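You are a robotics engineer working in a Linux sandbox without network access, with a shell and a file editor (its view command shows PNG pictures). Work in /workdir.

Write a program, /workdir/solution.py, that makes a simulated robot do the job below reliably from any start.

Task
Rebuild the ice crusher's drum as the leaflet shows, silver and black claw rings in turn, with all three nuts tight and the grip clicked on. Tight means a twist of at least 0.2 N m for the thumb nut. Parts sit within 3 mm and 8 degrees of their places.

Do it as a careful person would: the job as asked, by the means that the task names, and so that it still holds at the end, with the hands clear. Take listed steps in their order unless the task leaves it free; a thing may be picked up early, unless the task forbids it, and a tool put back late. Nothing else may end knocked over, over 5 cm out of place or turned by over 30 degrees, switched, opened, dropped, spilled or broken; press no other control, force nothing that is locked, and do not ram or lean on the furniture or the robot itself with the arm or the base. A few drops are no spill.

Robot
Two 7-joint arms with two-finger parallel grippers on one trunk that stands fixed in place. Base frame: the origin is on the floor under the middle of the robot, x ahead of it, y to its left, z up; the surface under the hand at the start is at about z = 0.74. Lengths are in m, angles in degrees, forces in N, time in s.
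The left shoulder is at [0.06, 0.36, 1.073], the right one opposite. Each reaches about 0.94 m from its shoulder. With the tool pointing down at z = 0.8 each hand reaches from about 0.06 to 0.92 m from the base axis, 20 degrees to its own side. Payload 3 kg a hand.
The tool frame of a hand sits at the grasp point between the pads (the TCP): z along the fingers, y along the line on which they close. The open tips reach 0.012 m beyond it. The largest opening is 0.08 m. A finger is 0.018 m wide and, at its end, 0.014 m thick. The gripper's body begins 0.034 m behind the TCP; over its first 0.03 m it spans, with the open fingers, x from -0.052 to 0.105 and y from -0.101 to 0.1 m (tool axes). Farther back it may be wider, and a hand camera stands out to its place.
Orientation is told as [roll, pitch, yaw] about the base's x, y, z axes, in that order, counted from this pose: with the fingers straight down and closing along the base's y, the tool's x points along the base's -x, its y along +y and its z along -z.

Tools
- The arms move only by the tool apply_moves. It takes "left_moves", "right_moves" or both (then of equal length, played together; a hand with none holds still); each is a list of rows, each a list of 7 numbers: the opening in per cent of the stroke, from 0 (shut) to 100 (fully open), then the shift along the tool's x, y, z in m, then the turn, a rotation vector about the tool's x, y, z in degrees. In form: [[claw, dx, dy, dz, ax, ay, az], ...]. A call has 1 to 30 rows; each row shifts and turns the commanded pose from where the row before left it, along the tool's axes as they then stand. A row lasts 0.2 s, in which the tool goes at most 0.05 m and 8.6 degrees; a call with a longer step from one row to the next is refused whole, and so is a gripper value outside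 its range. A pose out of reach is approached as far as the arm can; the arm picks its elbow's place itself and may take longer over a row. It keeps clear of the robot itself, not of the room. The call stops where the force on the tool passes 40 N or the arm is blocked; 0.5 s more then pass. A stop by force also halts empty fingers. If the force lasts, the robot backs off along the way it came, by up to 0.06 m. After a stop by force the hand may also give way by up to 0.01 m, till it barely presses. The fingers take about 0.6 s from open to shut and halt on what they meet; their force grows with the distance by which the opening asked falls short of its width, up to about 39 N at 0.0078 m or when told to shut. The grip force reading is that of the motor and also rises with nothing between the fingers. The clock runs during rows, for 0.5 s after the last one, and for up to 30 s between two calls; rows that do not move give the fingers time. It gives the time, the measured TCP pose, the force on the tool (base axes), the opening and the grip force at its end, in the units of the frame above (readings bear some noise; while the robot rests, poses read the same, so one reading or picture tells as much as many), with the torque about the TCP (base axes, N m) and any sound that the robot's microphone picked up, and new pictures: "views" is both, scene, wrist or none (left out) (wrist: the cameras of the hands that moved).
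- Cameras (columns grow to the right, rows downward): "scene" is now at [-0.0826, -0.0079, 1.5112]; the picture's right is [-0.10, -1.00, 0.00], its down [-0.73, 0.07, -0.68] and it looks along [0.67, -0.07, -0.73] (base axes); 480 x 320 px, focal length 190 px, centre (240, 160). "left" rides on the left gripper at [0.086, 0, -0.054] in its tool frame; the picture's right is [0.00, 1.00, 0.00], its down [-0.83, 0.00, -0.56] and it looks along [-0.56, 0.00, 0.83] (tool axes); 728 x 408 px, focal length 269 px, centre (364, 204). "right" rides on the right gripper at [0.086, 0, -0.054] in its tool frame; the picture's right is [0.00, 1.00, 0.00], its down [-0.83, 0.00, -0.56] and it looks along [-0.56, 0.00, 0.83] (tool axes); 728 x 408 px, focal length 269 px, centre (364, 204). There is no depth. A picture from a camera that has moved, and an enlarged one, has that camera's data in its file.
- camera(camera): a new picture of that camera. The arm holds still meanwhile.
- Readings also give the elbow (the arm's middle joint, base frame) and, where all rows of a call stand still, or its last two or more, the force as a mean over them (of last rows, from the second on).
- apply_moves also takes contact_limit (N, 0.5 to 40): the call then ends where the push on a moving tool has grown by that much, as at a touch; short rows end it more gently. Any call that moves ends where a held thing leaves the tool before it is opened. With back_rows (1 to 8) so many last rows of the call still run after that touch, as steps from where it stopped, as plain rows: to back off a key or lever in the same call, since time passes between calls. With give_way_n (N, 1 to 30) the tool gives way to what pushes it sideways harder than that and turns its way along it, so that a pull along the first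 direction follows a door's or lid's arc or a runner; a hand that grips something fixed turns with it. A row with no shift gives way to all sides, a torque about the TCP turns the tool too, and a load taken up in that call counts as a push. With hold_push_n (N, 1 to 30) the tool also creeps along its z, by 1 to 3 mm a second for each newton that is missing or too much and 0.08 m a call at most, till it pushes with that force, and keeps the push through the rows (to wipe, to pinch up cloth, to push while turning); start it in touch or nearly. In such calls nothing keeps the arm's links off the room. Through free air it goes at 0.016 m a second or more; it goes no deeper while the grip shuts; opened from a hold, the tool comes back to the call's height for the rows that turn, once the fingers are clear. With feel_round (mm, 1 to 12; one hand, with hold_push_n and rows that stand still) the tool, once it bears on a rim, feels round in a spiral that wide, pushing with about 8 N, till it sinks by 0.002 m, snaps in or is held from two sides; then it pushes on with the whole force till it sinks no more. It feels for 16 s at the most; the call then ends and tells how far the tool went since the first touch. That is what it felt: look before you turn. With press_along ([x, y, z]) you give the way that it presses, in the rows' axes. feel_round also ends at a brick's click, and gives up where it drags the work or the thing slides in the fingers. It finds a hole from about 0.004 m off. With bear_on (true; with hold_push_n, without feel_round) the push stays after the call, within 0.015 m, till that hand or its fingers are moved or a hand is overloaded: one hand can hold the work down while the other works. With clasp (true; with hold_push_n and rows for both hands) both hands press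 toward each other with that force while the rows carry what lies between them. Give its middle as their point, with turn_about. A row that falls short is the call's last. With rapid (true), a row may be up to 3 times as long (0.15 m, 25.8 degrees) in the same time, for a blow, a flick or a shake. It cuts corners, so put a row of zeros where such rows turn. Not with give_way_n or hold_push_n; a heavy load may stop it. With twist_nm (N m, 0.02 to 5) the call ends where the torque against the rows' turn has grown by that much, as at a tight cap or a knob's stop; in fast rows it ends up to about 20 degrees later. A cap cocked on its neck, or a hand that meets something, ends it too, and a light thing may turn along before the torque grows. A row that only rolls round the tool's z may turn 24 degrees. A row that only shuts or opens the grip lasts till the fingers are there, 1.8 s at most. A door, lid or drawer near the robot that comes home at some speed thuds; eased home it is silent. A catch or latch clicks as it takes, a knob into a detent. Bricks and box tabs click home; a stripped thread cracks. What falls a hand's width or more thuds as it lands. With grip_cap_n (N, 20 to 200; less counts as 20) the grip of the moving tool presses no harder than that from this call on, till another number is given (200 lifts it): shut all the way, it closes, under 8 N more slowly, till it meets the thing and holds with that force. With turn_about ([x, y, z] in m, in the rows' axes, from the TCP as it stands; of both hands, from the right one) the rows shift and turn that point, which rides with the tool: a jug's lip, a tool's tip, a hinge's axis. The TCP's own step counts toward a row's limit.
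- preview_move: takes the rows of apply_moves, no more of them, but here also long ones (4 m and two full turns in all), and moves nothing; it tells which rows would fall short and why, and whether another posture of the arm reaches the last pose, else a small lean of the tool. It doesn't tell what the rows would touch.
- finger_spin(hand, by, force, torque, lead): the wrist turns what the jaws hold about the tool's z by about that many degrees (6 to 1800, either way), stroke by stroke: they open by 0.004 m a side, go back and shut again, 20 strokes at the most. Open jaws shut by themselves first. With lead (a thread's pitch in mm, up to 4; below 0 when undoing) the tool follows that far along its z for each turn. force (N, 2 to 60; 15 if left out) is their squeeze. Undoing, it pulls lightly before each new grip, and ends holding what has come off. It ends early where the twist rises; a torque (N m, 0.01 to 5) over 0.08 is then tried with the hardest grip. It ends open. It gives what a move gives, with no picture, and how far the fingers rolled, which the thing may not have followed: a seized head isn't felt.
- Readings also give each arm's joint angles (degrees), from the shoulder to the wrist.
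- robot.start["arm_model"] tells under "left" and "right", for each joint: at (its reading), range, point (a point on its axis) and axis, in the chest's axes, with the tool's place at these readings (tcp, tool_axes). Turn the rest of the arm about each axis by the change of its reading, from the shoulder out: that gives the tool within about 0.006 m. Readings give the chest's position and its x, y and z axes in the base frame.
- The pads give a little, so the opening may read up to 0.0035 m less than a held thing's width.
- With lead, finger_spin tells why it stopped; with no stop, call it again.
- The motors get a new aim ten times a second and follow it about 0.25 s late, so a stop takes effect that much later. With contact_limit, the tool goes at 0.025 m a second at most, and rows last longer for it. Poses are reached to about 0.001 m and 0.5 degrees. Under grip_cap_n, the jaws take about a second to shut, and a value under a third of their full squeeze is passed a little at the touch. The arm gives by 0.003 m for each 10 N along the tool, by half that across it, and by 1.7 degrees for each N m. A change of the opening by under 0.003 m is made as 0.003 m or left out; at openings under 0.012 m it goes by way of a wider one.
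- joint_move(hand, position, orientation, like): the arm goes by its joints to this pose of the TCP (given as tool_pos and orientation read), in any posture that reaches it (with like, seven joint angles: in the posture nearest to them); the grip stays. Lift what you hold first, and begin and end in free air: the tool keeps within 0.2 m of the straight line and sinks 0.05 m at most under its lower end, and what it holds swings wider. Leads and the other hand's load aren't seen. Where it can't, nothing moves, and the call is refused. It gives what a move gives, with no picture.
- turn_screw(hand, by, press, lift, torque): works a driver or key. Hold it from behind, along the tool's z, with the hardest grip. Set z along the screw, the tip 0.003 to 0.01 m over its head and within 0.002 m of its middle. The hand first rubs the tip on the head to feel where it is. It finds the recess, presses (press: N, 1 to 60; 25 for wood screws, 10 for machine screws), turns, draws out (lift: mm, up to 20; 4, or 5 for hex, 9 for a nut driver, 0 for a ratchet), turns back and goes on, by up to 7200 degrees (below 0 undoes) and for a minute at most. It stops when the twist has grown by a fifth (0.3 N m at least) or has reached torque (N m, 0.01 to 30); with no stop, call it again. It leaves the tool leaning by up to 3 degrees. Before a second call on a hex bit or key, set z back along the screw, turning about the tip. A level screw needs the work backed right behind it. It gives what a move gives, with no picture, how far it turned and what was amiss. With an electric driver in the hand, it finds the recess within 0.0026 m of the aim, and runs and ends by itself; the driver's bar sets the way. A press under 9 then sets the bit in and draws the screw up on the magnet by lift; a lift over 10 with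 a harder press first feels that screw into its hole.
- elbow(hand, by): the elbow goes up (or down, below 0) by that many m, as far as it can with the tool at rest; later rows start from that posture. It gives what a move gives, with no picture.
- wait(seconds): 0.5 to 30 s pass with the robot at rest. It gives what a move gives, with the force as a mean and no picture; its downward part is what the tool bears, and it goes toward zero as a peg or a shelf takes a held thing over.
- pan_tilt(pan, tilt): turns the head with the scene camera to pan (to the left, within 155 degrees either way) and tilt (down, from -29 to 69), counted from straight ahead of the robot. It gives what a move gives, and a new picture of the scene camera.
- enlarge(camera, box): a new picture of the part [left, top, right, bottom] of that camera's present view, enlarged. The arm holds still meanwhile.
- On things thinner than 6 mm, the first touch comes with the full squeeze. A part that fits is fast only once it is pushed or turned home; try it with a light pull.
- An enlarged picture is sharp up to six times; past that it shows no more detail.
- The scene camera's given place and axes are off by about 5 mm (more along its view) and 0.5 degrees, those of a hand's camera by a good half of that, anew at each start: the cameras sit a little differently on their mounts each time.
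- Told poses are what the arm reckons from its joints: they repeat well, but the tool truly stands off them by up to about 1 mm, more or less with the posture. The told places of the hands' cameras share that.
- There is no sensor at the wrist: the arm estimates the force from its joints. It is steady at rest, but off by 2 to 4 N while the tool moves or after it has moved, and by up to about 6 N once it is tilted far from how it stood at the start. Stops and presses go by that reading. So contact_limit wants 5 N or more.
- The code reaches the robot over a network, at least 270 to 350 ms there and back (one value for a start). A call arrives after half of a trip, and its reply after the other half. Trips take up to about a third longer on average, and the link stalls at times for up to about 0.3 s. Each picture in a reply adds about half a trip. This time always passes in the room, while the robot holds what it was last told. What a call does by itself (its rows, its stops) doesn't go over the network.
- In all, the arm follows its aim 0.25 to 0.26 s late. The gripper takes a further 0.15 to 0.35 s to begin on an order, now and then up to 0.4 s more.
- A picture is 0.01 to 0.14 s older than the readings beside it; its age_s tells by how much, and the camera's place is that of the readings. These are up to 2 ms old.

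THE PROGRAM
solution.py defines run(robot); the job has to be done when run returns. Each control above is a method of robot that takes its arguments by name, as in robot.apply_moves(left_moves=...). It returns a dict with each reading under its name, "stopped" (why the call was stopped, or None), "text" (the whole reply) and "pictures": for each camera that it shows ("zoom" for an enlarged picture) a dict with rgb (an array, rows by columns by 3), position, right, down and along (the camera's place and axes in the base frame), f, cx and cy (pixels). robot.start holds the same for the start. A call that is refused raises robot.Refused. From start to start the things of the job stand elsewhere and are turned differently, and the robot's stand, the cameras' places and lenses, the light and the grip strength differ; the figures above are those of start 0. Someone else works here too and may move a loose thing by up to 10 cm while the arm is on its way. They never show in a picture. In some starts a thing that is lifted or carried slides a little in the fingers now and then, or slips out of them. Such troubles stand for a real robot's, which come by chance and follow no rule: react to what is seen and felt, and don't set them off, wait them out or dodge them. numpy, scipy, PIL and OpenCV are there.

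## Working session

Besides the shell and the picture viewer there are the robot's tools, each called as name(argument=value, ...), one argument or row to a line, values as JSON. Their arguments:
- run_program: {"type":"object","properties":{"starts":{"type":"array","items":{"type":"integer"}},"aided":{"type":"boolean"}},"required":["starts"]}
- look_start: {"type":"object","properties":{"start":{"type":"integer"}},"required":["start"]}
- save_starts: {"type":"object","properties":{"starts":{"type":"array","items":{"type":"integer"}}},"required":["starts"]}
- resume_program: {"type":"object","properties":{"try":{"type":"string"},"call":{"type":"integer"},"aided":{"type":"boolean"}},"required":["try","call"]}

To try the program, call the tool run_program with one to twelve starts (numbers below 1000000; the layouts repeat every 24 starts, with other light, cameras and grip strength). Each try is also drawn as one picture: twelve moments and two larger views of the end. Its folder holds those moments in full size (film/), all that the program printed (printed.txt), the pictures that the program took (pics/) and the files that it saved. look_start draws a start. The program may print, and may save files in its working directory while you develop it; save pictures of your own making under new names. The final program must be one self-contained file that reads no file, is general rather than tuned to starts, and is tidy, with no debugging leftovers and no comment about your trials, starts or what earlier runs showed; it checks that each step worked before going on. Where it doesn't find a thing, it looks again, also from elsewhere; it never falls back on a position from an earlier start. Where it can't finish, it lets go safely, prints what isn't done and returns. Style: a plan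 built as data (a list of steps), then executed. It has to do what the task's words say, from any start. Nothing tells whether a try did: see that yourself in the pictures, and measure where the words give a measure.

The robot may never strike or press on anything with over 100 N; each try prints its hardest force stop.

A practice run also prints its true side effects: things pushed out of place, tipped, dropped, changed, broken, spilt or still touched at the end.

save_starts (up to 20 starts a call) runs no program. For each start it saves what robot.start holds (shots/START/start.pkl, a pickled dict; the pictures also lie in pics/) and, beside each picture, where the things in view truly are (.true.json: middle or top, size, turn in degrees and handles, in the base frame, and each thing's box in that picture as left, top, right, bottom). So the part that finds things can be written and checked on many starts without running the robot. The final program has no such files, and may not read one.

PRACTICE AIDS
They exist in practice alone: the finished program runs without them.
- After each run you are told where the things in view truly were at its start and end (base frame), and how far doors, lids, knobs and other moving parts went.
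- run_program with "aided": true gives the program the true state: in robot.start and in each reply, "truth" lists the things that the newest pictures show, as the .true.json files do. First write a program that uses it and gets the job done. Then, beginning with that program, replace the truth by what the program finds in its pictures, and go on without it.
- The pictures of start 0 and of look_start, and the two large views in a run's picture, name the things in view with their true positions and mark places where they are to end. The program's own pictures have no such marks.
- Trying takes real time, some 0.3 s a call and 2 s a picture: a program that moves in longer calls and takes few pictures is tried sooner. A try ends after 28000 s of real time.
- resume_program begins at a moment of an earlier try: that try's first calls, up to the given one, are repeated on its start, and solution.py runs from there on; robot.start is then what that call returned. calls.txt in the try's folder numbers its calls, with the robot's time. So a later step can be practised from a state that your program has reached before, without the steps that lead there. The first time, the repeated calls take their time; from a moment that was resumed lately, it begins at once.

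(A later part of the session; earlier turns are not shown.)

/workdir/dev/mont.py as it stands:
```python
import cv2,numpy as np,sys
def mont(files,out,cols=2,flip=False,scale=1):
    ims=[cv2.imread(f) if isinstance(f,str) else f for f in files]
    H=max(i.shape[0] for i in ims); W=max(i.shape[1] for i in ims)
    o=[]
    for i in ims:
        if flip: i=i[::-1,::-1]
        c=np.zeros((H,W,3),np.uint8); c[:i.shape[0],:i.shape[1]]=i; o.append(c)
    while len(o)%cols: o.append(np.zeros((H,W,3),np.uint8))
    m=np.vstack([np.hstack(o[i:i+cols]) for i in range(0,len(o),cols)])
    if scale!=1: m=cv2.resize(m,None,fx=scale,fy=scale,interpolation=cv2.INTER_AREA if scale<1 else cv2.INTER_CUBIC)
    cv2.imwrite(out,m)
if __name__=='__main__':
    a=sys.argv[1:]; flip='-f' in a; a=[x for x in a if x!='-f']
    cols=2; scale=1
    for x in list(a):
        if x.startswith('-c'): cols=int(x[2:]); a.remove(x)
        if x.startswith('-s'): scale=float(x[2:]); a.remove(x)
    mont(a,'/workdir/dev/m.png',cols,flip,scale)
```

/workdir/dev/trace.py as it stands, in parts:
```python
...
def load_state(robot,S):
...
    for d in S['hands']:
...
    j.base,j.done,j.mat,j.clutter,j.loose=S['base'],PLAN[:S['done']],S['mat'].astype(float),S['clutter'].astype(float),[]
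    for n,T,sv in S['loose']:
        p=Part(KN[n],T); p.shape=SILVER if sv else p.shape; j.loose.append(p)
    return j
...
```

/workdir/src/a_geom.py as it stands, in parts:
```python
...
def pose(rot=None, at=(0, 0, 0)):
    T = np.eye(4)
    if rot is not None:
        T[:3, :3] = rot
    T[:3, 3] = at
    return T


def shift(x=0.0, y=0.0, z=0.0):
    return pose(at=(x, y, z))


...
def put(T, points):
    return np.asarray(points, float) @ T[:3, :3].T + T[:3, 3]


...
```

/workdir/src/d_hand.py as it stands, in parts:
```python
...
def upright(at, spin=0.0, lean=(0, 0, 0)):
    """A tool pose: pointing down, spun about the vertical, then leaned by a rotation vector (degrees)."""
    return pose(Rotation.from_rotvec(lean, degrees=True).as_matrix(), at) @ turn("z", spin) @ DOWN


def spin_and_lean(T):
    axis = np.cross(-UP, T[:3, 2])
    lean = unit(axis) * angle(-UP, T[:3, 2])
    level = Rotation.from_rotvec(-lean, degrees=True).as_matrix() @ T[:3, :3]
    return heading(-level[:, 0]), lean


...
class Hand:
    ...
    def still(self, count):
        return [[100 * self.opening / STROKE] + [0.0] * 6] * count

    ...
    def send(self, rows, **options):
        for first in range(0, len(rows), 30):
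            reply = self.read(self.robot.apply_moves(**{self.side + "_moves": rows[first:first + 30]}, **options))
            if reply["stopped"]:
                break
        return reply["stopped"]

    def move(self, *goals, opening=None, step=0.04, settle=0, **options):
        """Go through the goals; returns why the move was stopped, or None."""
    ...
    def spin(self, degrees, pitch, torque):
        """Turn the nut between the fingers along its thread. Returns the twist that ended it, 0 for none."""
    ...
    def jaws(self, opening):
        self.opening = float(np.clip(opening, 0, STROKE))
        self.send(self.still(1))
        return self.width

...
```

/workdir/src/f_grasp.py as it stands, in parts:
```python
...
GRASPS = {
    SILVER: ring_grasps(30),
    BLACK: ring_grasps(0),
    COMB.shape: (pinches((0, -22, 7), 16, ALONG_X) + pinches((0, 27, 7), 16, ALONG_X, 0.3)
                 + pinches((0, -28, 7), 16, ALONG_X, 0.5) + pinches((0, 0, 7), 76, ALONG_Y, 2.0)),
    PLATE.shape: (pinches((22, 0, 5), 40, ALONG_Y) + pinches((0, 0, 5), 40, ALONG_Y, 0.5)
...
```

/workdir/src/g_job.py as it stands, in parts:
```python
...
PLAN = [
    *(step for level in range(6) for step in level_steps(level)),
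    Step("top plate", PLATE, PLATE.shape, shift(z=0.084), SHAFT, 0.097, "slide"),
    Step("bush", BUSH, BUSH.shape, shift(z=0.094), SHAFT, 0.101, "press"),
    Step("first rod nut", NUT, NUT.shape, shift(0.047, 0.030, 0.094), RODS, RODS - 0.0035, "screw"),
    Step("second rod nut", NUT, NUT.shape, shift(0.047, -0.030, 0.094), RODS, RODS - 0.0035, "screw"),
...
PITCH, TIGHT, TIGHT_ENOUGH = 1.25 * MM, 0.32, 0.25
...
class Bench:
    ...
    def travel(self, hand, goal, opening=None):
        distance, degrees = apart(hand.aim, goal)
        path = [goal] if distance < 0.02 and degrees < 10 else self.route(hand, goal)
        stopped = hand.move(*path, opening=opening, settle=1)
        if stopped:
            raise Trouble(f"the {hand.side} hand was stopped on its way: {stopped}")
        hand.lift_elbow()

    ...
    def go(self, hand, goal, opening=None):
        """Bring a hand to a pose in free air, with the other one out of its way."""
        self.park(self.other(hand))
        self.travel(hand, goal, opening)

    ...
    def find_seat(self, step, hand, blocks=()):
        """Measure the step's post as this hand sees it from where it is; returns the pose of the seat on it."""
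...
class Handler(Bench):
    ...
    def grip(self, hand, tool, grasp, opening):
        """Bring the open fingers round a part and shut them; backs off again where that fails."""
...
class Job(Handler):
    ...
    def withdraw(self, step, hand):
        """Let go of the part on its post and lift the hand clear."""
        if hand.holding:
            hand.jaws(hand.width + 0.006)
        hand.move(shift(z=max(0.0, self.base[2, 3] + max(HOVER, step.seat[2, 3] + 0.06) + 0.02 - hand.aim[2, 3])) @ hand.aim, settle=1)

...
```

```bash
cd /workdir && cat dev/mk.sh dev/rs.sh dev/p.sh; echo ----; cat dev/e6.py; echo ----; cat dev/trace.py; echo ---; cat dev/dbg.py; ls; wc -l solution.py src/*
```

```text
#!/bin/bash
# dev build: sources + tracing + experiment; optional 2nd arg = state pickle to embed as STATE
cd /workdir; cat src/a_geom.py src/b_vision.py src/c_parts.py src/d_hand.py src/e_find.py src/f_grasp.py src/g_job.py dev/dbg.py dev/trace.py > solution.py
if [ -n "$2" ]; then python3 -c "
import base64,zlib,sys
print('import base64,zlib\nSTATE=pickle.loads(zlib.decompress(base64.b64decode(%r)))'%base64.b64encode(zlib.compress(open('$2','rb').read())))" >> solution.py; fi
cat dev/$1 >> solution.py; python3 -c "import solution"
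#!/bin/bash
# rs.sh exp.py RUN TAG : build for a resume and tell the call number
cd /workdir; d=$(ls -d runs/$(printf %03d $2)_start${4:-*} | head -1); dev/mk.sh $1 $d/state_$3.pkl
python3 - <<P
import pickle
t=pickle.load(open('$d/state_$3.pkl','rb'))['t']
L=[l.split() for l in open('$d/calls.txt') if l[0].isdigit()]
k=min(range(len(L)),key=lambda i:abs(float(L[i][1])-t))
while k+1<len(L) and L[k+1][3] in('enlarge','camera'): k+=1
print('$d',t,L[k])
P
#!/bin/bash
# p.sh RUN START : compact print of a run's log
sed -e 's/stopped in row [0-9]* ([a-z]* hand): the force on the tool changed by as much as was asked; the commanded pose now lies on the row.s line, as far along as the tool got/TOUCH/' -e 's/  */ /g' /workdir/runs/$(printf %03d $1)_start$2/printed.txt | cut -c1-${3:-220}
----
def torque_test(job,step,angles):
    hand=job.hands[1]; seat=job.base@step.seat
    job.go(hand,upright(put(seat,(0,0,0.1)),30),0.04); seat=job.find_seat(step,hand)
    tool=upright(put(seat,(0,0,0.0145)),30); job.travel(hand,shift(z=0.05)@tool); job.grip(hand,tool,GRASPS[step.shape][0],0.04)
    o=[]
    for a in angles:
        hand.send([[0,0,0,0,0,0,a]]+hand.still(1)); o.append('%.1f:%.2f'%(spin_and_lean(hand.pose)[0],hand.reply['right_torque'][2]))
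    print('TORQUE',*o); hand.aim=hand.pose.copy(); job.withdraw(step,hand)
def run(robot):
    job=load_state(robot,STATE)
    job.go(job.hands[1],upright((0.6,-0.1,1.0),30)); h=job.hands[1]; o=[]
    for a in (2,2,2,-2,-2,-2,2,2):
        h.send([[50,0,0,0,0,0,a]]+h.still(1)); o.append('%.1f:%.2f'%(spin_and_lean(h.pose)[0],h.reply['right_torque'][2]))
    print('FREE',*o); h.aim=h.pose.copy()
    try:
        for step in PLAN[len(job.done):]: job.do(step)
    except Trouble as t: print('STOPPED',t)
    job.done=PLAN[:18]
    torque_test(job,PLAN[17],[-1]*8+[-2]*6+[2]*4+[4]*10)
    job.let_go()
----

# ---- tracing (dev only)
_log=[]; _Fit=Fit; _fits=[]
class Fit(_Fit):
    def __init__(s,*a,**k):
        super().__init__(*a,**k); _fits.append(s); del _fits[:-120]
def _now(job): return max(h.reply['time_s'] for h in job.hands)
def _wrap(cls,name,after):
    f=getattr(cls,name)
    def g(self,*a,**k):
        del _fits[:]
        try: r=f(self,*a,**k)
        except Trouble as t:
            if name in ('inspect','in_hand'): after(self,None,*a,**k)
            raise
        after(self,r,*a,**k); return r
    setattr(cls,name,g)
def _best(T=None):
    c=[f for f in _fits if T is not None and np.allclose(f.pose,T)]
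    return c[-1] if c else max(_fits,key=lambda f:f.score)
def _snapfit(n,f): snap(n,f.views[0],[(f.shape,f.pose)])
def _ins(j,r,hand,part,*a):
    f=_best(part.pose); _snapfit('inspect',f); print('  inspect %.2f'%f.score,show(f.pose),'shade %.2f'%part.shade(f.views[0]) if part.kind is RING else '')
def _inh(j,r,hand,shape,held,*a):
    f=_best(); _snapfit('inhand',f); print('  inhand %.2f'%f.score,show(inv(f.views[0].tool@held)@f.pose),'w %.1f'%(hand.width*1000))
def _fb(j,r,step,hand,*a):
    for sh in (BASE,CRANK.shape):
        c=[f for f in _fits if f.shape is sh]
        if c: f=max(c,key=lambda f:f.score); _snapfit('base',f); print('  base %.2f'%f.score,show(f.pose))
def _ck(j,r,step,hand,seat,*a):
    f=_best(r); _snapfit('check',f); print('  check %.2f'%f.score,show(inv(seat)@f.pose))
def _po(j,r,step,hand,*a): print('  on post at %.1f'%((step.seat[2,3]+(inv(r[0])@r[1])[2,3])*1000))
def _pa(j,r,step,*a):
    pass
def _ch(j,r,step,*a):
    part,hand,g,o=r; T=part.pose@g.tool; sp,ln=spin_and_lean(T)
    print('%.0fs %s: %s at'%(_now(j),step.name,hand.side),T[:3,3]*1000,'spin %.0f'%sp,ln[:2],'in part',g.tool[:3,3]*1000,'lean',g.lean,'open %.0f'%(o*1000),'crowd %.1f'%crowding(T,o,j.hazards(part)))
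def _sv(j,r,*a,**k):
    print('survey %.0fs'%_now(j),show(j.base),' '.join('%s%s:%d'%(p.kind.name[:4],'S' if p.shape is SILVER else '',p.merit*100) for p in j.loose))
    im=np.full((640,1200,3),255,np.uint8); px=lambda p:(int((0.6-p[1])*1000),int((1.0-p[0])*1000))
    for p in j.mat: cv2.circle(im,px(p),1,(255,230,210),-1)
    for p in j.clutter[np.argsort(j.clutter[:,2])]: cv2.circle(im,px(p),3,cv2.applyColorMap(np.uint8([[min(255,(p[2]-0.74)*1500)]]),cv2.COLORMAP_TURBO)[0,0].tolist(),-1)
    for q in j.loose+j.built():
        for p in q.points(): cv2.circle(im,px(p),1,(150,150,150) if q.shape is SILVER else (0,0,0),-1)
    _n[0]+=1; cv2.imwrite('d%03d_map.jpg'%_n[0],im)
def _cal(h,r): f=_best(); _snapfit('pads',f); print('mount',h.side,show(h.mount),'%.2f'%f.score)
for n,a in (('inspect',_ins),('in_hand',_inh),('find_seat',_fb),('on_post',_ck),('put_on',_po),('partner',_pa),('choose',_ch),('survey',_sv)): _wrap(next(c for c in Job.__mro__ if n in vars(c)),n,a)
_wrap(Hand,'calibrate',_cal)
_calls=[0]; _read=Hand.read
def _rd(h,reply):
    _read(h,reply)
    if reply.get('stopped') and 'fingers rolled' not in reply['text'] or 'thud' in reply['text'] or 'click' in reply['text'] or 'crack' in reply['text']:
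        print('   !',h.side[0],'%.0fs'%reply['time_s'],h.pose[:3,3]*1000,'F',h.force,'w %.1f'%(h.width*1000),' '.join(extra(reply))[:260])
    return reply
Hand.read=_rd
_fp=find_parts
def find_parts(views,*a,**k):
    _n[0]+=1; pickle.dump([(v.rgb,v.camera,v.told,v.f,v.centre) for v in views],open('d%03d_views.pkl'%_n[0],'wb')); return _fp(views,*a,**k)
def save_state(j,tag):
    S=dict(surveys=j.surveys,base=j.base,done=len(j.done),mat=j.mat.astype(np.float32),clutter=j.clutter.astype(np.float32),loose=[(p.kind.name,p.pose,p.shape is SILVER) for p in j.loose],
      hands=[{k:v for k,v in vars(h).items() if k not in('robot','reply')} for h in j.hands],t=_now(j))
    pickle.dump(S,open('state_%s.pkl'%tag,'wb'))
def load_state(robot,S):
    j=Job.__new__(Job); j.hands=[]; j.surveys=S.get('surveys',1); KN={s.kind.name:s.kind for s in PLAN}
    for d in S['hands']:
        h=Hand.__new__(Hand); vars(h).update(d); h.robot=robot; h.rest=upright((0.40, 0.42 * h.sign, 1.03)); h.reply={'time_s':S['t']}; j.hands.append(h)
    j.base,j.done,j.mat,j.clutter,j.loose=S['base'],PLAN[:S['done']],S['mat'].astype(float),S['clutter'].astype(float),[]
    for n,T,sv in S['loose']:
        p=Part(KN[n],T); p.shape=SILVER if sv else p.shape; j.loose.append(p)
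    return j
_mv=Hand.move
def _move(h,*goals,**k):
    r=_mv(h,*goals,**k)
    if r=='it fell short': print('   ! short',h.side[0],'%.0fs'%h.reply['time_s'],show(h.pose@DOWN),'goal',show(goals[-1]@DOWN),h.joints,' '.join(extra(h.reply))[:400])
    return r
Hand.move=_move
_push=Hand.push
def _pu(h,n,*a,**k):
    z=h.pose[:3,3]*1000; _push(h,n,*a,**k); print('   push',n,k,z,'->',h.pose[:3,3]*1000,h.force,' '.join(extra(h.reply))[:200])
Hand.push=_pu
_spin=Hand.spin
def _sp(h,*a):
    r=_spin(h,*a); print('   spin %.0fs'%h.reply['time_s'],h.pose[:3,3]*1000,h.reply[h.side+'_torque'],' '.join(extra(h.reply))[:200]); return r
Hand.spin=_sp
_do=Job.do
def _d(j,step): _do(j,step); save_state(j,'%02d'%len(j.done))
Job.do=_d
import warnings; warnings.simplefilter('ignore')
---

import pickle, time
np.set_printoptions(precision=2, suppress=True, linewidth=170)
def show(T): return np.r_[T[:3,3]*1000, Rotation.from_matrix(T[:3,:3]).as_euler('xyz',degrees=True)]
def overlay(view, items, up=1, blocks=()):
    im=cv2.resize(view.rgb[:,:,::-1],None,fx=up,fy=up,interpolation=cv2.INTER_CUBIC)
    for shape,T in items:
        e=Edges(shape,T,view,0.0004,blocks,most=600); m=e.misses(T)[0]
        for p,k in zip(e.pixels,m):
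            cv2.circle(im,tuple(np.round(((p+0.5)*up-0.5)*16).astype(int)),12,(0,255,0) if abs(k)<max(1,0.00022*e.scale) else (0,0,255),-1,cv2.LINE_AA,4)
    return im
_n=[0]
def snap(name, view, items=(), blocks=()):
    _n[0]+=1; cv2.imwrite('d%03d_%s.jpg'%(_n[0],name), overlay(view, items, 1, blocks))
def extra(r):
    return [l for l in r['text'].split('\n') if not l.startswith(('stops so far','left_','right_','chest','head','time_s','left joints','right joints'))]
def state(h, tag=''):
    print(tag, h.reply['time_s'], show(h.pose@DOWN), 'F', h.force, 'T', h.reply[h.side+'_torque'], 'w %.1f'%(h.width*1000), h.reply[h.side+'_finger_force'], extra(h.reply))
def corners(shape,T,pad=0.004):
    lo,hi=shape.low-pad,shape.high+pad
    return put(T,[[x,y,z] for x in (lo[0],hi[0]) for y in (lo[1],hi[1]) for z in (lo[2],hi[2])])
def calib_pads(h):
    h.jaws(0.048); P=pads_shape(h.width); v=h.look(put(h.pose,[[0,-.045,0.02],[0,.045,-0.015]])); v.blocks=h.fingers(FINGER_STEM,v.tool)
    T=v.tool@PADS_IN_TOOL; best=None
    for d in [(0,0,0)]+[(x,y,z) for x in(-3,3) for y in(-3,3) for z in(-3,3)]:
        f=Fit(P,nudged(T,np.r_[np.array(d)*MM,0,0,0]),[v],spread(4,0.3),prior=T,most=200)
        if best is None or f.score>best.score: best=f
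    h.mount=inv(v.told)@T@inv(best.pose)@v.told
    print('mount',h.side,show(h.mount),best.score); snap('pads',v,[(P,best.pose)])
dev
pics
runs
shots
solution.py
src
start0
  1657 solution.py
   209 src/a_geom.py
   170 src/b_vision.py
    69 src/c_parts.py
    51 src/c_parts_dev.py
   223 src/d_hand.py
   281 src/e_find.py
    58 src/f_grasp.py
   507 src/g_job.py
    12 src/h_run.py
  3237 total
```

resume_program(
  try="017_start4",
  call=324,
  aided=true,
)

```text
start 4: the program ran to its end; ended at 1523 s after 141 calls; force stops 2, the hardest at 46 N; side effects: none; picture: runs/018_start4/film.png
truly, at the start (base frame, m): silver claw ring middle [0.554, 0.28, 0.759], turned -33.0 degrees; comb piece middle [0.562, -0.259, 0.759], turned -87.0 degrees; black claw ring middle [0.651, 0.09, 0.759], turned 109.0 degrees; comb piece middle [0.564, -0.331, 0.759], turned -94.0 degrees; silver claw ring middle [0.784, 0.301, 0.759], turned 130.0 degrees; comb piece middle [0.464, -0.312, 0.747], turned 55.0 degrees; black claw ring middle [0.524, 0.162, 0.759], turned 63.0 degrees; comb piece middle [0.668, -0.331, 0.759], turned -88.0 degrees; silver claw ring middle [0.78, 0.193, 0.759], turned -99.0 degrees; comb piece middle [0.772, -0.259, 0.759], turned -86.0 degrees; black claw ring middle [0.668, 0.189, 0.759], turned 93.0 degrees; comb piece middle [0.774, -0.331, 0.759], turned -93.0 degrees; top plate middle [0.763, -0.179, 0.757], turned -90.0 degrees; brass bush middle [0.469, -0.086, 0.751], turned -117.0 degrees; crank arm middle [0.513, 0.01, 0.766], turned -133.0 degrees; thumb nut middle [0.584, -0.143, 0.758], turned 3.0 degrees
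truly, at the end (base frame, m): silver claw ring middle [0.709, -0.036, 0.801], turned -150.0 degrees; comb piece middle [0.708, -0.072, 0.801], turned -90.0 degrees; black claw ring middle [0.708, -0.036, 0.815], turned 90.0 degrees; comb piece middle [0.707, -0.072, 0.829], turned -90.0 degrees; silver claw ring middle [0.708, -0.036, 0.829], turned -30.0 degrees; comb piece middle [0.707, -0.072, 0.815], turned -90.0 degrees; black claw ring middle [0.708, -0.036, 0.843], turned 89.0 degrees; comb piece middle [0.707, -0.071, 0.843], turned -91.0 degrees; silver claw ring middle [0.708, -0.036, 0.773], turned -90.0 degrees; comb piece middle [0.708, -0.072, 0.773], turned -91.0 degrees; black claw ring middle [0.708, -0.036, 0.787], turned 89.0 degrees; comb piece middle [0.708, -0.072, 0.787], turned -90.0 degrees; top plate middle [0.708, -0.054, 0.855], turned -91.0 degrees; brass bush middle [0.708, -0.035, 0.862], turned -117.0 degrees; crank arm middle [0.709, 0.003, 0.888], turned -91.0 degrees; thumb nut middle [0.678, -0.083, 0.866], turned 164.0 degrees
on the row's line, as far along as the tool got
  on post at 132.8
   spin 1291s [708.1 -35.8 907.2] [-0.21, 0.14, -0.06] fingers rolled: 1040.0 strokes: 7
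   spin 1352s [708.  -36.4 903.7] [-0.16, 0.2, -0.13] fingers rolled: 900.0 strokes: 6
   spin 1377s [707.7 -36.2 902.8] [-0.13, 0.2, -0.08] fingers rolled: 135.0 strokes: 3 stopped: the twist at the wrist rose to the torque asked for
  check 0.74 [-0.54 -0.27 -0.7  -0.63 -0.11  0.33]
1385s grip: left at [617.6  167.26 766.63] spin -1 [-0.83  0.29] in part [-0.85  3.19 12.  ] lean 90 open 34 crowd 0.0
  inspect 0.60 [606.68 167.44 761.73  89.55  21.59  89.63] 
   ! l 1394s [618.5 169.3 767.6] F [1.5 1.5 2.5] w 33.9 stopped in row 5 (left hand): the force on the tool changed by as much as was asked; the commanded pose now lies on the row's line, as far along as the tool got
   ! l 1396s [618.6 169.  767.6] F [0.5 1.3 0.9] w 33.9 stopped in row 2 (left hand): the force on the tool changed by as much as was asked; the commanded pose now lies on the row's line, as far along as the tool got
  inhand 0.69 [ 0.92  0.67  0.61  1.68 -0.09 -1.12] w 20.7
  inhand 0.76 [-0.23  0.73 -1.05 -1.68  0.36 -1.46] w 20.7
  inhand 0.81 [ 0.28 -0.32  0.19  0.54  0.25  0.05] w 44.5
  inhand 0.75 [ 0.04 -0.06 -0.14  0.39  0.16  0.64] w 20.7
  base 0.69 [707.43 -37.38 764.91  -0.28   0.17 -90.1 ]
  base 0.70 [708.08 -37.87 872.52  -0.63   0.31 -90.32]
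  on post at 118.7
   ! r 1462s [709.2  41.4 935.9] F [ 0.2 -1.3  0. ] w 0.0 heard: snap stopped in row 6 (right hand): the force on the tool changed by as much as was asked; the commanded pose now lies on the row's line, as far along as the tool got
   ! r 1465s [710.2  41.7 935.4] F [ 0.4 -2.   1.9] w 0.0 stopped in row 8 (right hand): the force on the tool changed by as much as was asked; the commanded pose now lies on the row's line, as far along as the tool got
   ! r 1468s [712.2  42.3 935.4] F [ 0.3 -1.   5.8] w 0.0 stopped in row 11 (right hand): the force on the tool passed its limit at 44 N (the readings are from after the stop); the commanded pose is now the measured one
  check 0.86 [-0.73  1.01  0.14  0.27 -0.14 -0.22]
  base 0.72 [707.86 -37.04 765.04  -0.11   0.04 -90.26]
TORQUE 30.8:-0.09 31.8:-0.14 32.8:-0.09 33.8:-0.27 34.8:-0.24 36.1:-0.21 37.1:-0.18 38.1:-0.16 40.2:-0.11 41.9:-0.13 44.0:-0.12 46.2:-0.05 48.1:-0.14 49.9:-0.16 48.2:0.03 46.2:0.05 44.2:0.06 42.5:0.11 38.2:0.08 34.6:0.11 30.6:0.08 26.4:0.09 22.5:0.13 18.5:0.13 14.5:0.16 10.6:0.14 6.4:0.10 2.4:0.16
```

```bash
cd /workdir && dev/p.sh 18 4 260; ls runs/018_start4 runs/018_start4/film | head -80
```

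```text
FREE 28.1:-0.08 25.8:-0.08 24.2:-0.05 25.9:-0.10 27.9:-0.08 29.8:-0.10 28.3:-0.15 26.0:-0.17
1154s crank: left at [762.96 55.26 766.25] spin -78 [-15.99 -2.94] in part [-1.25 4.67 10.71] lean 105 open 34 crowd 10.2
 inspect 0.77 [762.01 65.15 761.49 89.69 14.38 13.17] 
 ! l 1176s [622.4 167.2 772.1] F [-0.2 1.9 2.4] w 21.1 TOUCH
 inspect 0.75 [605.59 167.37 763.38 90.29 15.83 89.36] 
1184s crank: right at [488.22 -17.3 758.87] spin 44 [-10.64 -7.49] in part [-2.07 0. 16.73] lean 15 open 36 crowd 0.0
 inspect 0.50 [ 489.17 -20.52 742.88 11.95 11.26 -132.18] 
 inhand 0.84 [-0.74 -0.49 0.7 0.26 0.11 3.03] w 22.6
 base 0.80 [707.61 -37.51 765.25 -0.2 -0.05 -90.35]
 on post at 109.0
 check 0.55 [ 0.63 -0.15 1.83 -0.13 -0.04 -0.01]
1207s thumb nut: right at [ 679.08 -203.81 765.85] spin 59 [0.11 0.1 ] in part [ 0. 0. 14.] lean 0 open 39 crowd 0.0
 inspect 0.71 [ 678.83 -204.76 751.46 -0.06 0.44 0.22] 
 inhand 0.83 [ 0.15 1.07 0.41 -0.02 -0.26 0.88] w 25.7
 base 0.86 [707.53 -37.67 765.14 -0.29 -0.01 -90.22]
 ! r 1228s [707.1 -37.7 910.9] F [ 1.4 -0.4 1.4] w 25.7 TOUCH
 on post at 132.8
 spin 1291s [708.1 -35.8 907.2] [-0.21, 0.14, -0.06] fingers rolled: 1040.0 strokes: 7
 spin 1352s [708. -36.4 903.7] [-0.16, 0.2, -0.13] fingers rolled: 900.0 strokes: 6
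 spin 1377s [707.7 -36.2 902.8] [-0.13, 0.2, -0.08] fingers rolled: 135.0 strokes: 3 stopped: the twist at the wrist rose to the torque asked for
 check 0.74 [-0.54 -0.27 -0.7 -0.63 -0.11 0.33]
1385s grip: left at [617.6 167.26 766.63] spin -1 [-0.83 0.29] in part [-0.85 3.19 12. ] lean 90 open 34 crowd 0.0
 inspect 0.60 [606.68 167.44 761.73 89.55 21.59 89.63] 
 ! l 1394s [618.5 169.3 767.6] F [1.5 1.5 2.5] w 33.9 TOUCH
 ! l 1396s [618.6 169. 767.6] F [0.5 1.3 0.9] w 33.9 TOUCH
 inhand 0.69 [ 0.92 0.67 0.61 1.68 -0.09 -1.12] w 20.7
 inhand 0.76 [-0.23 0.73 -1.05 -1.68 0.36 -1.46] w 20.7
 inhand 0.81 [ 0.28 -0.32 0.19 0.54 0.25 0.05] w 44.5
 inhand 0.75 [ 0.04 -0.06 -0.14 0.39 0.16 0.64] w 20.7
 base 0.69 [707.43 -37.38 764.91 -0.28 0.17 -90.1 ]
 base 0.70 [708.08 -37.87 872.52 -0.63 0.31 -90.32]
 on post at 118.7
 ! r 1462s [709.2 41.4 935.9] F [ 0.2 -1.3 0. ] w 0.0 heard: snap TOUCH
 ! r 1465s [710.2 41.7 935.4] F [ 0.4 -2. 1.9] w 0.0 TOUCH
 ! r 1468s [712.2 42.3 935.4] F [ 0.3 -1. 5.8] w 0.0 stopped in row 11 (right hand): the force on the tool passed its limit at 44 N (the readings are from after the stop); the commanded pose is now the measured one
 check 0.86 [-0.73 1.01 0.14 0.27 -0.14 -0.22]
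 base 0.72 [707.86 -37.04 765.04 -0.11 0.04 -90.26]
TORQUE 30.8:-0.09 31.8:-0.14 32.8:-0.09 33.8:-0.27 34.8:-0.24 36.1:-0.21 37.1:-0.18 38.1:-0.16 40.2:-0.11 41.9:-0.13 44.0:-0.12 46.2:-0.05 48.1:-0.14 49.9:-0.16 48.2:0.03 46.2:0.05 44.2:0.06 42.5:0.11 38.2:0.08 34.6:0.11 30.6:0.08 26.4:0.09 22.5:0.13 18.5:0.13
runs/018_start4:
calls.txt
d001_inspect.jpg
d002_inspect.jpg
d003_inspect.jpg
d004_inhand.jpg
d005_base.jpg
d006_check.jpg
d007_inspect.jpg
d008_inhand.jpg
d009_base.jpg
d010_check.jpg
d011_inspect.jpg
d012_inhand.jpg
d013_inhand.jpg
d014_inhand.jpg
d015_inhand.jpg
d016_base.jpg
d017_base.jpg
d018_check.jpg
d019_base.jpg
film
film.png
pics
printed.txt
solution.py
state_17.pkl
state_18.pkl
state_19.pkl

runs/018_start4/film:
00_490s.png
01_517s.png
02_619s.png
03_681s.png
04_812s.png
05_857s.png
06_1019s.png
07_1107s.png
08_1228s.png
09_1352s.png
10_1501s.png
11_1523s.png
```

View /workdir/runs/018_start4/film.png

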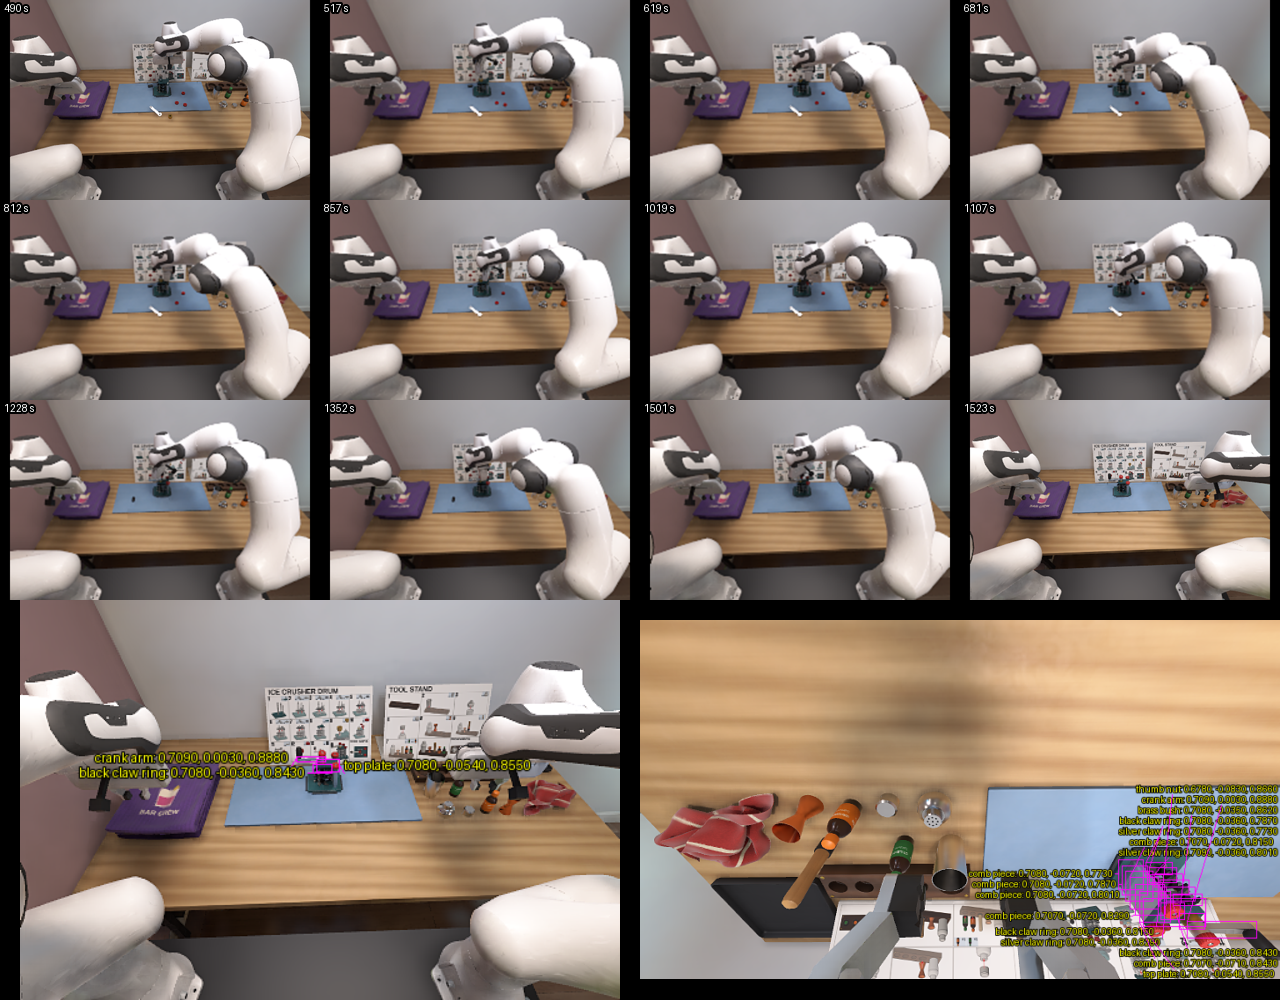

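```bash
cd /workdir && python3 dev/mont.py -c3 runs/018_start4/d00{2,4,6}* runs/018_start4/d01{0,1,2,3,4,5,7,8,9}* ; tail -50 runs/018_start4/calls.txt | cut -c1-150; cat shots/4/pics/*right*.true.json | head -c 900; cat src/c_parts.py
```

```text
416 1450.6 s apply_moves
417 1452.6 s apply_moves
418 1454.5 s apply_moves
419 1455.9 s apply_moves
420 1457.3 s apply_moves
421 1460.5 s apply_moves
422 1462.5 s apply_moves
423 1465.0 s apply_moves
424 1468.0 s apply_moves
425 1469.3 s apply_moves
426 1469.7 s enlarge
427 1471.7 s apply_moves
428 1472.0 s enlarge
429 1473.6 s apply_moves
430 1474.8 s apply_moves
431 1477.4 s apply_moves
432 1478.8 s apply_moves
433 1480.1 s apply_moves
434 1481.3 s apply_moves
435 1482.5 s apply_moves
436 1483.8 s apply_moves
437 1485.0 s apply_moves
438 1486.2 s apply_moves
439 1487.4 s apply_moves
440 1488.7 s apply_moves
441 1489.9 s apply_moves
442 1491.1 s apply_moves
443 1492.3 s apply_moves
444 1493.5 s apply_moves
445 1494.8 s apply_moves
446 1496.1 s apply_moves
447 1497.3 s apply_moves
448 1498.6 s apply_moves
449 1499.8 s apply_moves
450 1501.0 s apply_moves
451 1502.3 s apply_moves
452 1503.5 s apply_moves
453 1504.8 s apply_moves
454 1506.0 s apply_moves
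455 1507.2 s apply_moves
456 1508.4 s apply_moves
457 1509.7 s apply_moves
458 1510.9 s apply_moves
459 1512.1 s apply_moves
460 1513.3 s apply_moves
461 1514.8 s apply_moves
462 1516.2 s apply_moves
463 1517.6 s apply_moves
464 1521.3 s apply_moves
465 1522.5 s elbow
{"time_s": 0.0, "things": [{"name": "silver claw ring", "centre": [0.554, 0.28, 0.759], "size": [0.066, 0.065, 0.014], "yaw": -33.0, "tilt": 0, "foot_top_z": [0.752, 0.766]}, {"name": "comb piece", "centre": [0.562, -0.259, 0.759], "size": [0.04, 0.075, 0.014], "yaw": -87.0, "tilt": 0, "foot_top_z": [0.752, 0.766], "box": [300, 57, 339, 128]}, {"name": "black claw ring", "centre": [0.651, 0.09, 0.759], "size": [0.065, 0.066, 0.014], "yaw": 109.0, "tilt": 0, "foot_top_z": [0.752, 0.766], "box": [555, 138, 608, 179]}, {"name": "comb piece", "centre": [0.564, -0.331, 0.759], "size": [0.04, 0.075, 0.014], "yaw": -94.0, "tilt": 0, "foot_top_z": [0.752, 0.766], "box": [238, 58, 279, 128]}, {"name": "silver claw ring", "centre": [0.784, 0.301, 0.759], "size": [0.066, 0.065, 0.014], "yaw": 130.0, "tilt": 4, "foot_top_z": [0.749, 0.769], "box": [651, 217, 697, 247]}, {"name": "comb piece", "centr

# ---------------------------------------------------------------- the parts

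def ring_shape(phase):
    claw = np.array([(6.25, 11.45), (7.95, 19.6), (3.1, 29.0), (-8.25, 33.2), (-5.2, 24.6), (-5.85, 10.8)])
    star = np.vstack([claw @ turn("z", phase + a)[:2, :2].T for a in range(0, 360, 60)])
    return Shape([prism(star, 0, 5), lathe([(5, 13.05), (13.4, 13.05), (14, 12.45)])],
                 [lathe([(0, 9.4), (0.8, 8.5), (14, 8.5)], 6, 30)])


def rod_holes(x, top):
    return [lathe([(0, 5.4), (0.8, 4.6), (top, 4.6)], at=(x, y)) for y in (-30, 30)]


def comb_shape():
    tooth = rounded([(-8, 15.8, 0), (-30.7, 4, 1), (-30.7, -3.9, 1), (-8, -9.7, 0)])
    return Shape([prism(box(-8, 8, -38, 38, 6.1), 0, 14), prism(tooth, 6.9, 11.6)], rod_holes(0, 14))


def plate_shape():
    half = [(56, 39, 6.2), (38, 39, 4.2), (38, 20, 4.2), (-20, 20, 10)]
    outline = rounded(half + [(x, -y, r) for x, y, r in half[::-1]])
    return Shape([prism(outline, 0, 10)], rod_holes(47, 10) + [lathe([(0, 10.3), (10, 10.3)])])


def bush_shape():
    return Shape([lathe([(-9, 9), (-8, 10), (0, 10)]), lathe([(0, 14), (13, 14)])],
                 [lathe([(-9, 7.3), (-8.1, 6.4), (13, 6.4)])])


def nut_shape():
    return Shape([lathe([(0, 12.6), (1.1, 13.7), (10.9, 13.7), (12, 12.6)])], [lathe([(0, 4.35), (12, 4.35)])])


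def crank_shape():
    arm = rounded([(-9, 7.2, 0), (-89.6, 8.9, 8.1), (-89.6, -8.9, 8.1), (-9, -7.2, 0)])
    return Shape([prism(arm, 0, 9), lathe([(0, 12), (18, 12)]), lathe([(9, 4), (27.3, 4), (29.7, 2.5)], at=(-80, 0))],
                 [lathe([(0, 6.37), (18, 6.37)], 4, 45)])


def grip_shape():
    return Shape([lathe([(0, 9), (4, 11), (34, 11), (40, 8)])], [lathe([(0, 5.3), (1, 4.3), (22, 4.3)])])


def base_shape():
    rods = [lathe([(0, 4), (103.8, 4), (105.5, 3)], at=(47, y)) for y in (-30, 30)]
    shaft = [lathe([(0, 8.1), (82, 8.1), (84, 6.65)], 6, 30), lathe([(84, 6), (106.8, 6), (107.8, 5)]),
             lathe([(107.8, 5.87), (125.4, 5.87)], 4, 45), lathe([(125.4, 4), (135.8, 4), (137.5, 3)])]
    return Shape([prism(box(-54.8, 69.7, -49.6, 49.6, 1.5), -14, 0), *rods, *shaft], cell=0.6)


def pads_shape(opening):
    """Both finger ends, drawn with z along the closing line."""
    side = rounded([(8.8, -12, 4.6), (8.8, 5.45, 0), (-8.8, 5.45, 0), (-8.8, -12, 4.6)])
    slab = lambda outline, a, b: [prism(outline, *np.sort(sign * (opening / MM / 2 + np.array([a, b])))) for sign in (1, -1)]
    return Shape(slab(side, 0, 9.5) + slab(side, 9.5, 14.3), blank=slab(box(-10, 10, 5.2, 8), 8.5, 16))


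def finger_shape(pad):
    """The finger on the tool's +y side, from its pad's face; with pad False, only what lies behind the pad."""
    stem = [(-36, box(-11, 11, 14, 26.5)), (-21, box(-11, 11, 14, 26.5)), (-5, box(-9.5, 9.5, 7.5, 15))]
    end = [(-6, box(-9.4, 9.4, -0.5, 15)), (9, box(-9.4, 9.4, -0.5, 15)), (12.6, box(-7, 7, -0.5, 15))]
    return Shape([stem, end] if pad else [stem], cell=0.5, spacing=50)


FINGER, FINGER_STEM = finger_shape(True), finger_shape(False)
PADS_IN_TOOL = pose([[1, 0, 0], [0, 0, 1], [0, -1, 0]])
BASE = base_shape()
```

View /workdir/dev/m.png

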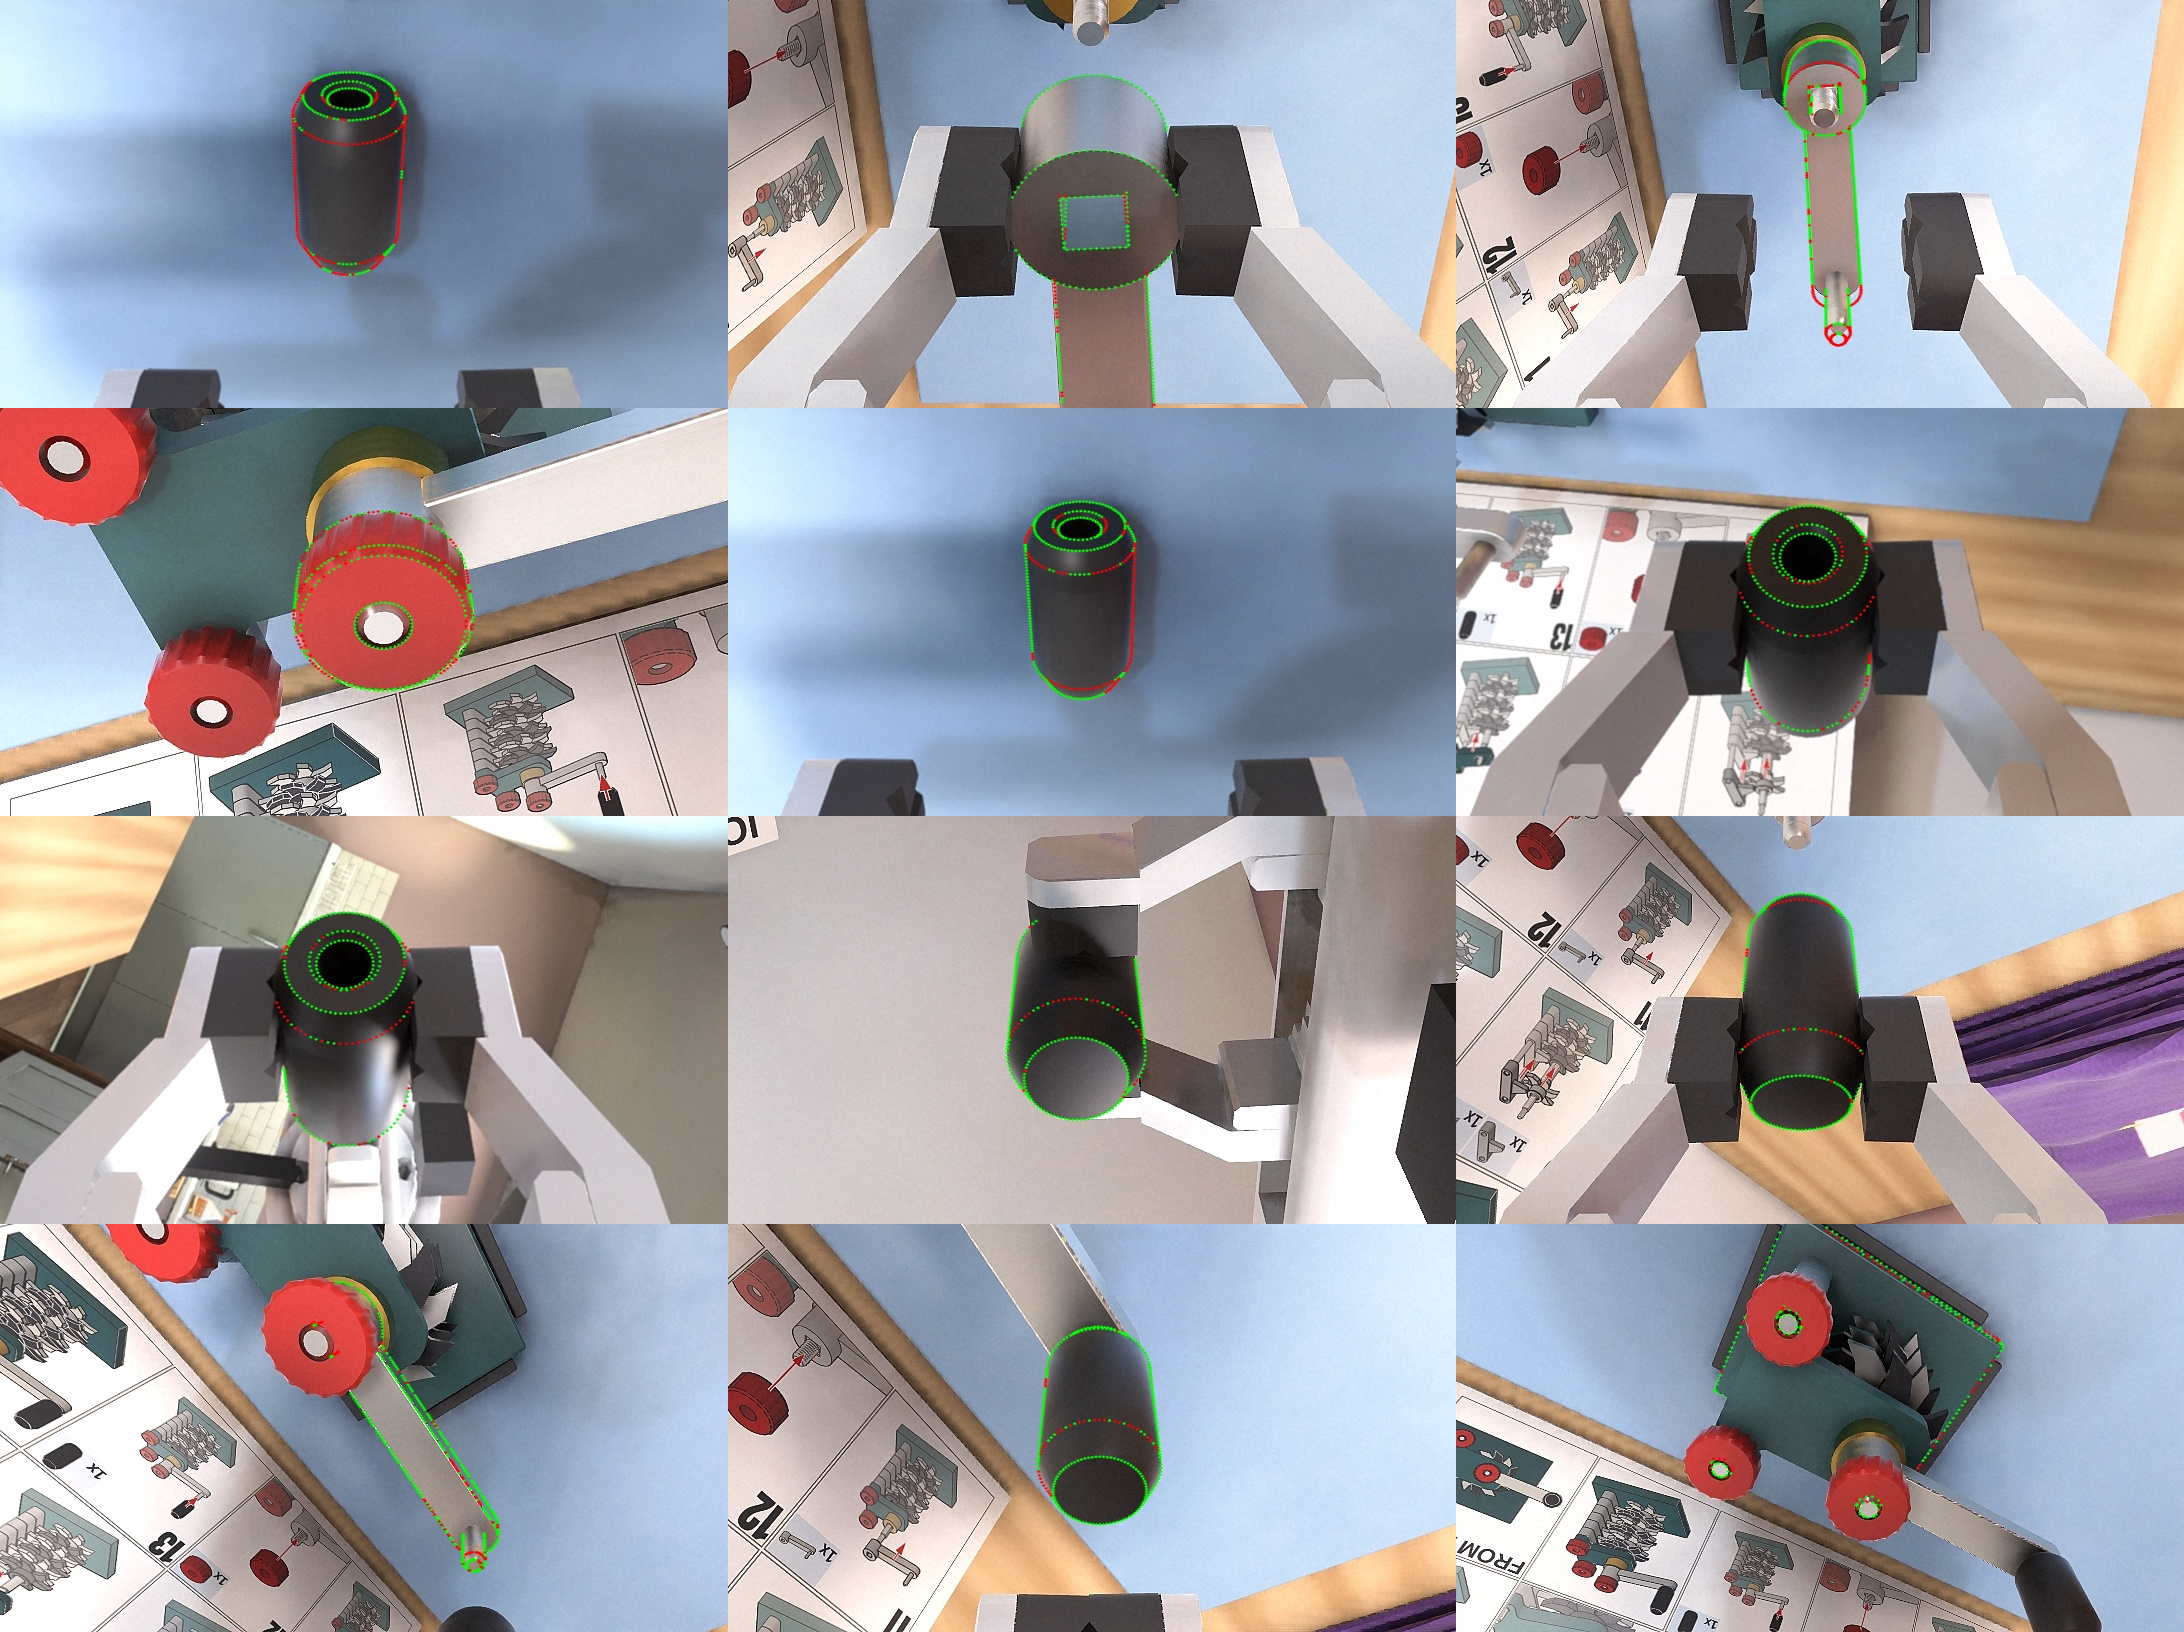

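```bash
cd /workdir && cat > dev/e7.py <<'E'
def yaw(robot):
    r=robot.camera(camera='right'); t=r['truth']; t=t['things'] if isinstance(t,dict) else t
    return [q['yaw'] for q in t if 'nut' in q['name']]
def steps(robot,hand,angles):
    o=[]
    for a in angles:
        hand.send([[0,0,0,0,0,0,a]]+hand.still(2)); o.append('%.1f/%s:%.2f'%(spin_and_lean(hand.pose)[0],yaw(robot),hand.reply['right_torque'][2]))
    print('TORQUE',*o); hand.aim=hand.pose.copy()
def run(robot):
    job=load_state(robot,STATE); step=PLAN[15]
    hand=job.hands[1]; seat=job.base@step.seat
    job.go(hand,upright(put(seat,(0,0,0.1)),30),0.04); seat=job.find_seat(step,hand)
    tool=upright(put(seat,(0,0,0.0145)),30); job.travel(hand,shift(z=0.06)@tool); print('free',hand.reply['right_torque'],yaw(robot))
    job.grip(hand,tool,GRASPS[step.shape][0],0.04); print('held',hand.reply['right_torque'],hand.reply['right_finger_force'],yaw(robot))
    steps(robot,hand,[-2]*6+[-6]*6)
    steps(robot,hand,[6]*4+[3]*10+[6]*6)
    hand.jaws(0.036); hand.move(tool); hand.jaws(0)
    steps(robot,hand,[-2]*5+[-8]*8)
    for tq in (0.2,0.25,0.32,0.32,0.4,0.6,1.0):
        hand.spin(720,PITCH,tq); print(tq,yaw(robot))
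    hand.jaws(0.036); hand.move(tool); hand.jaws(0)
    steps(robot,hand,[-2]*5+[-8]*4)
    job.withdraw(step,hand)
E
dev/rs.sh e7.py 17 16 4
```

```text
runs/017_start4 1108.3 ['324', '1108.7', 's', 'enlarge']
```

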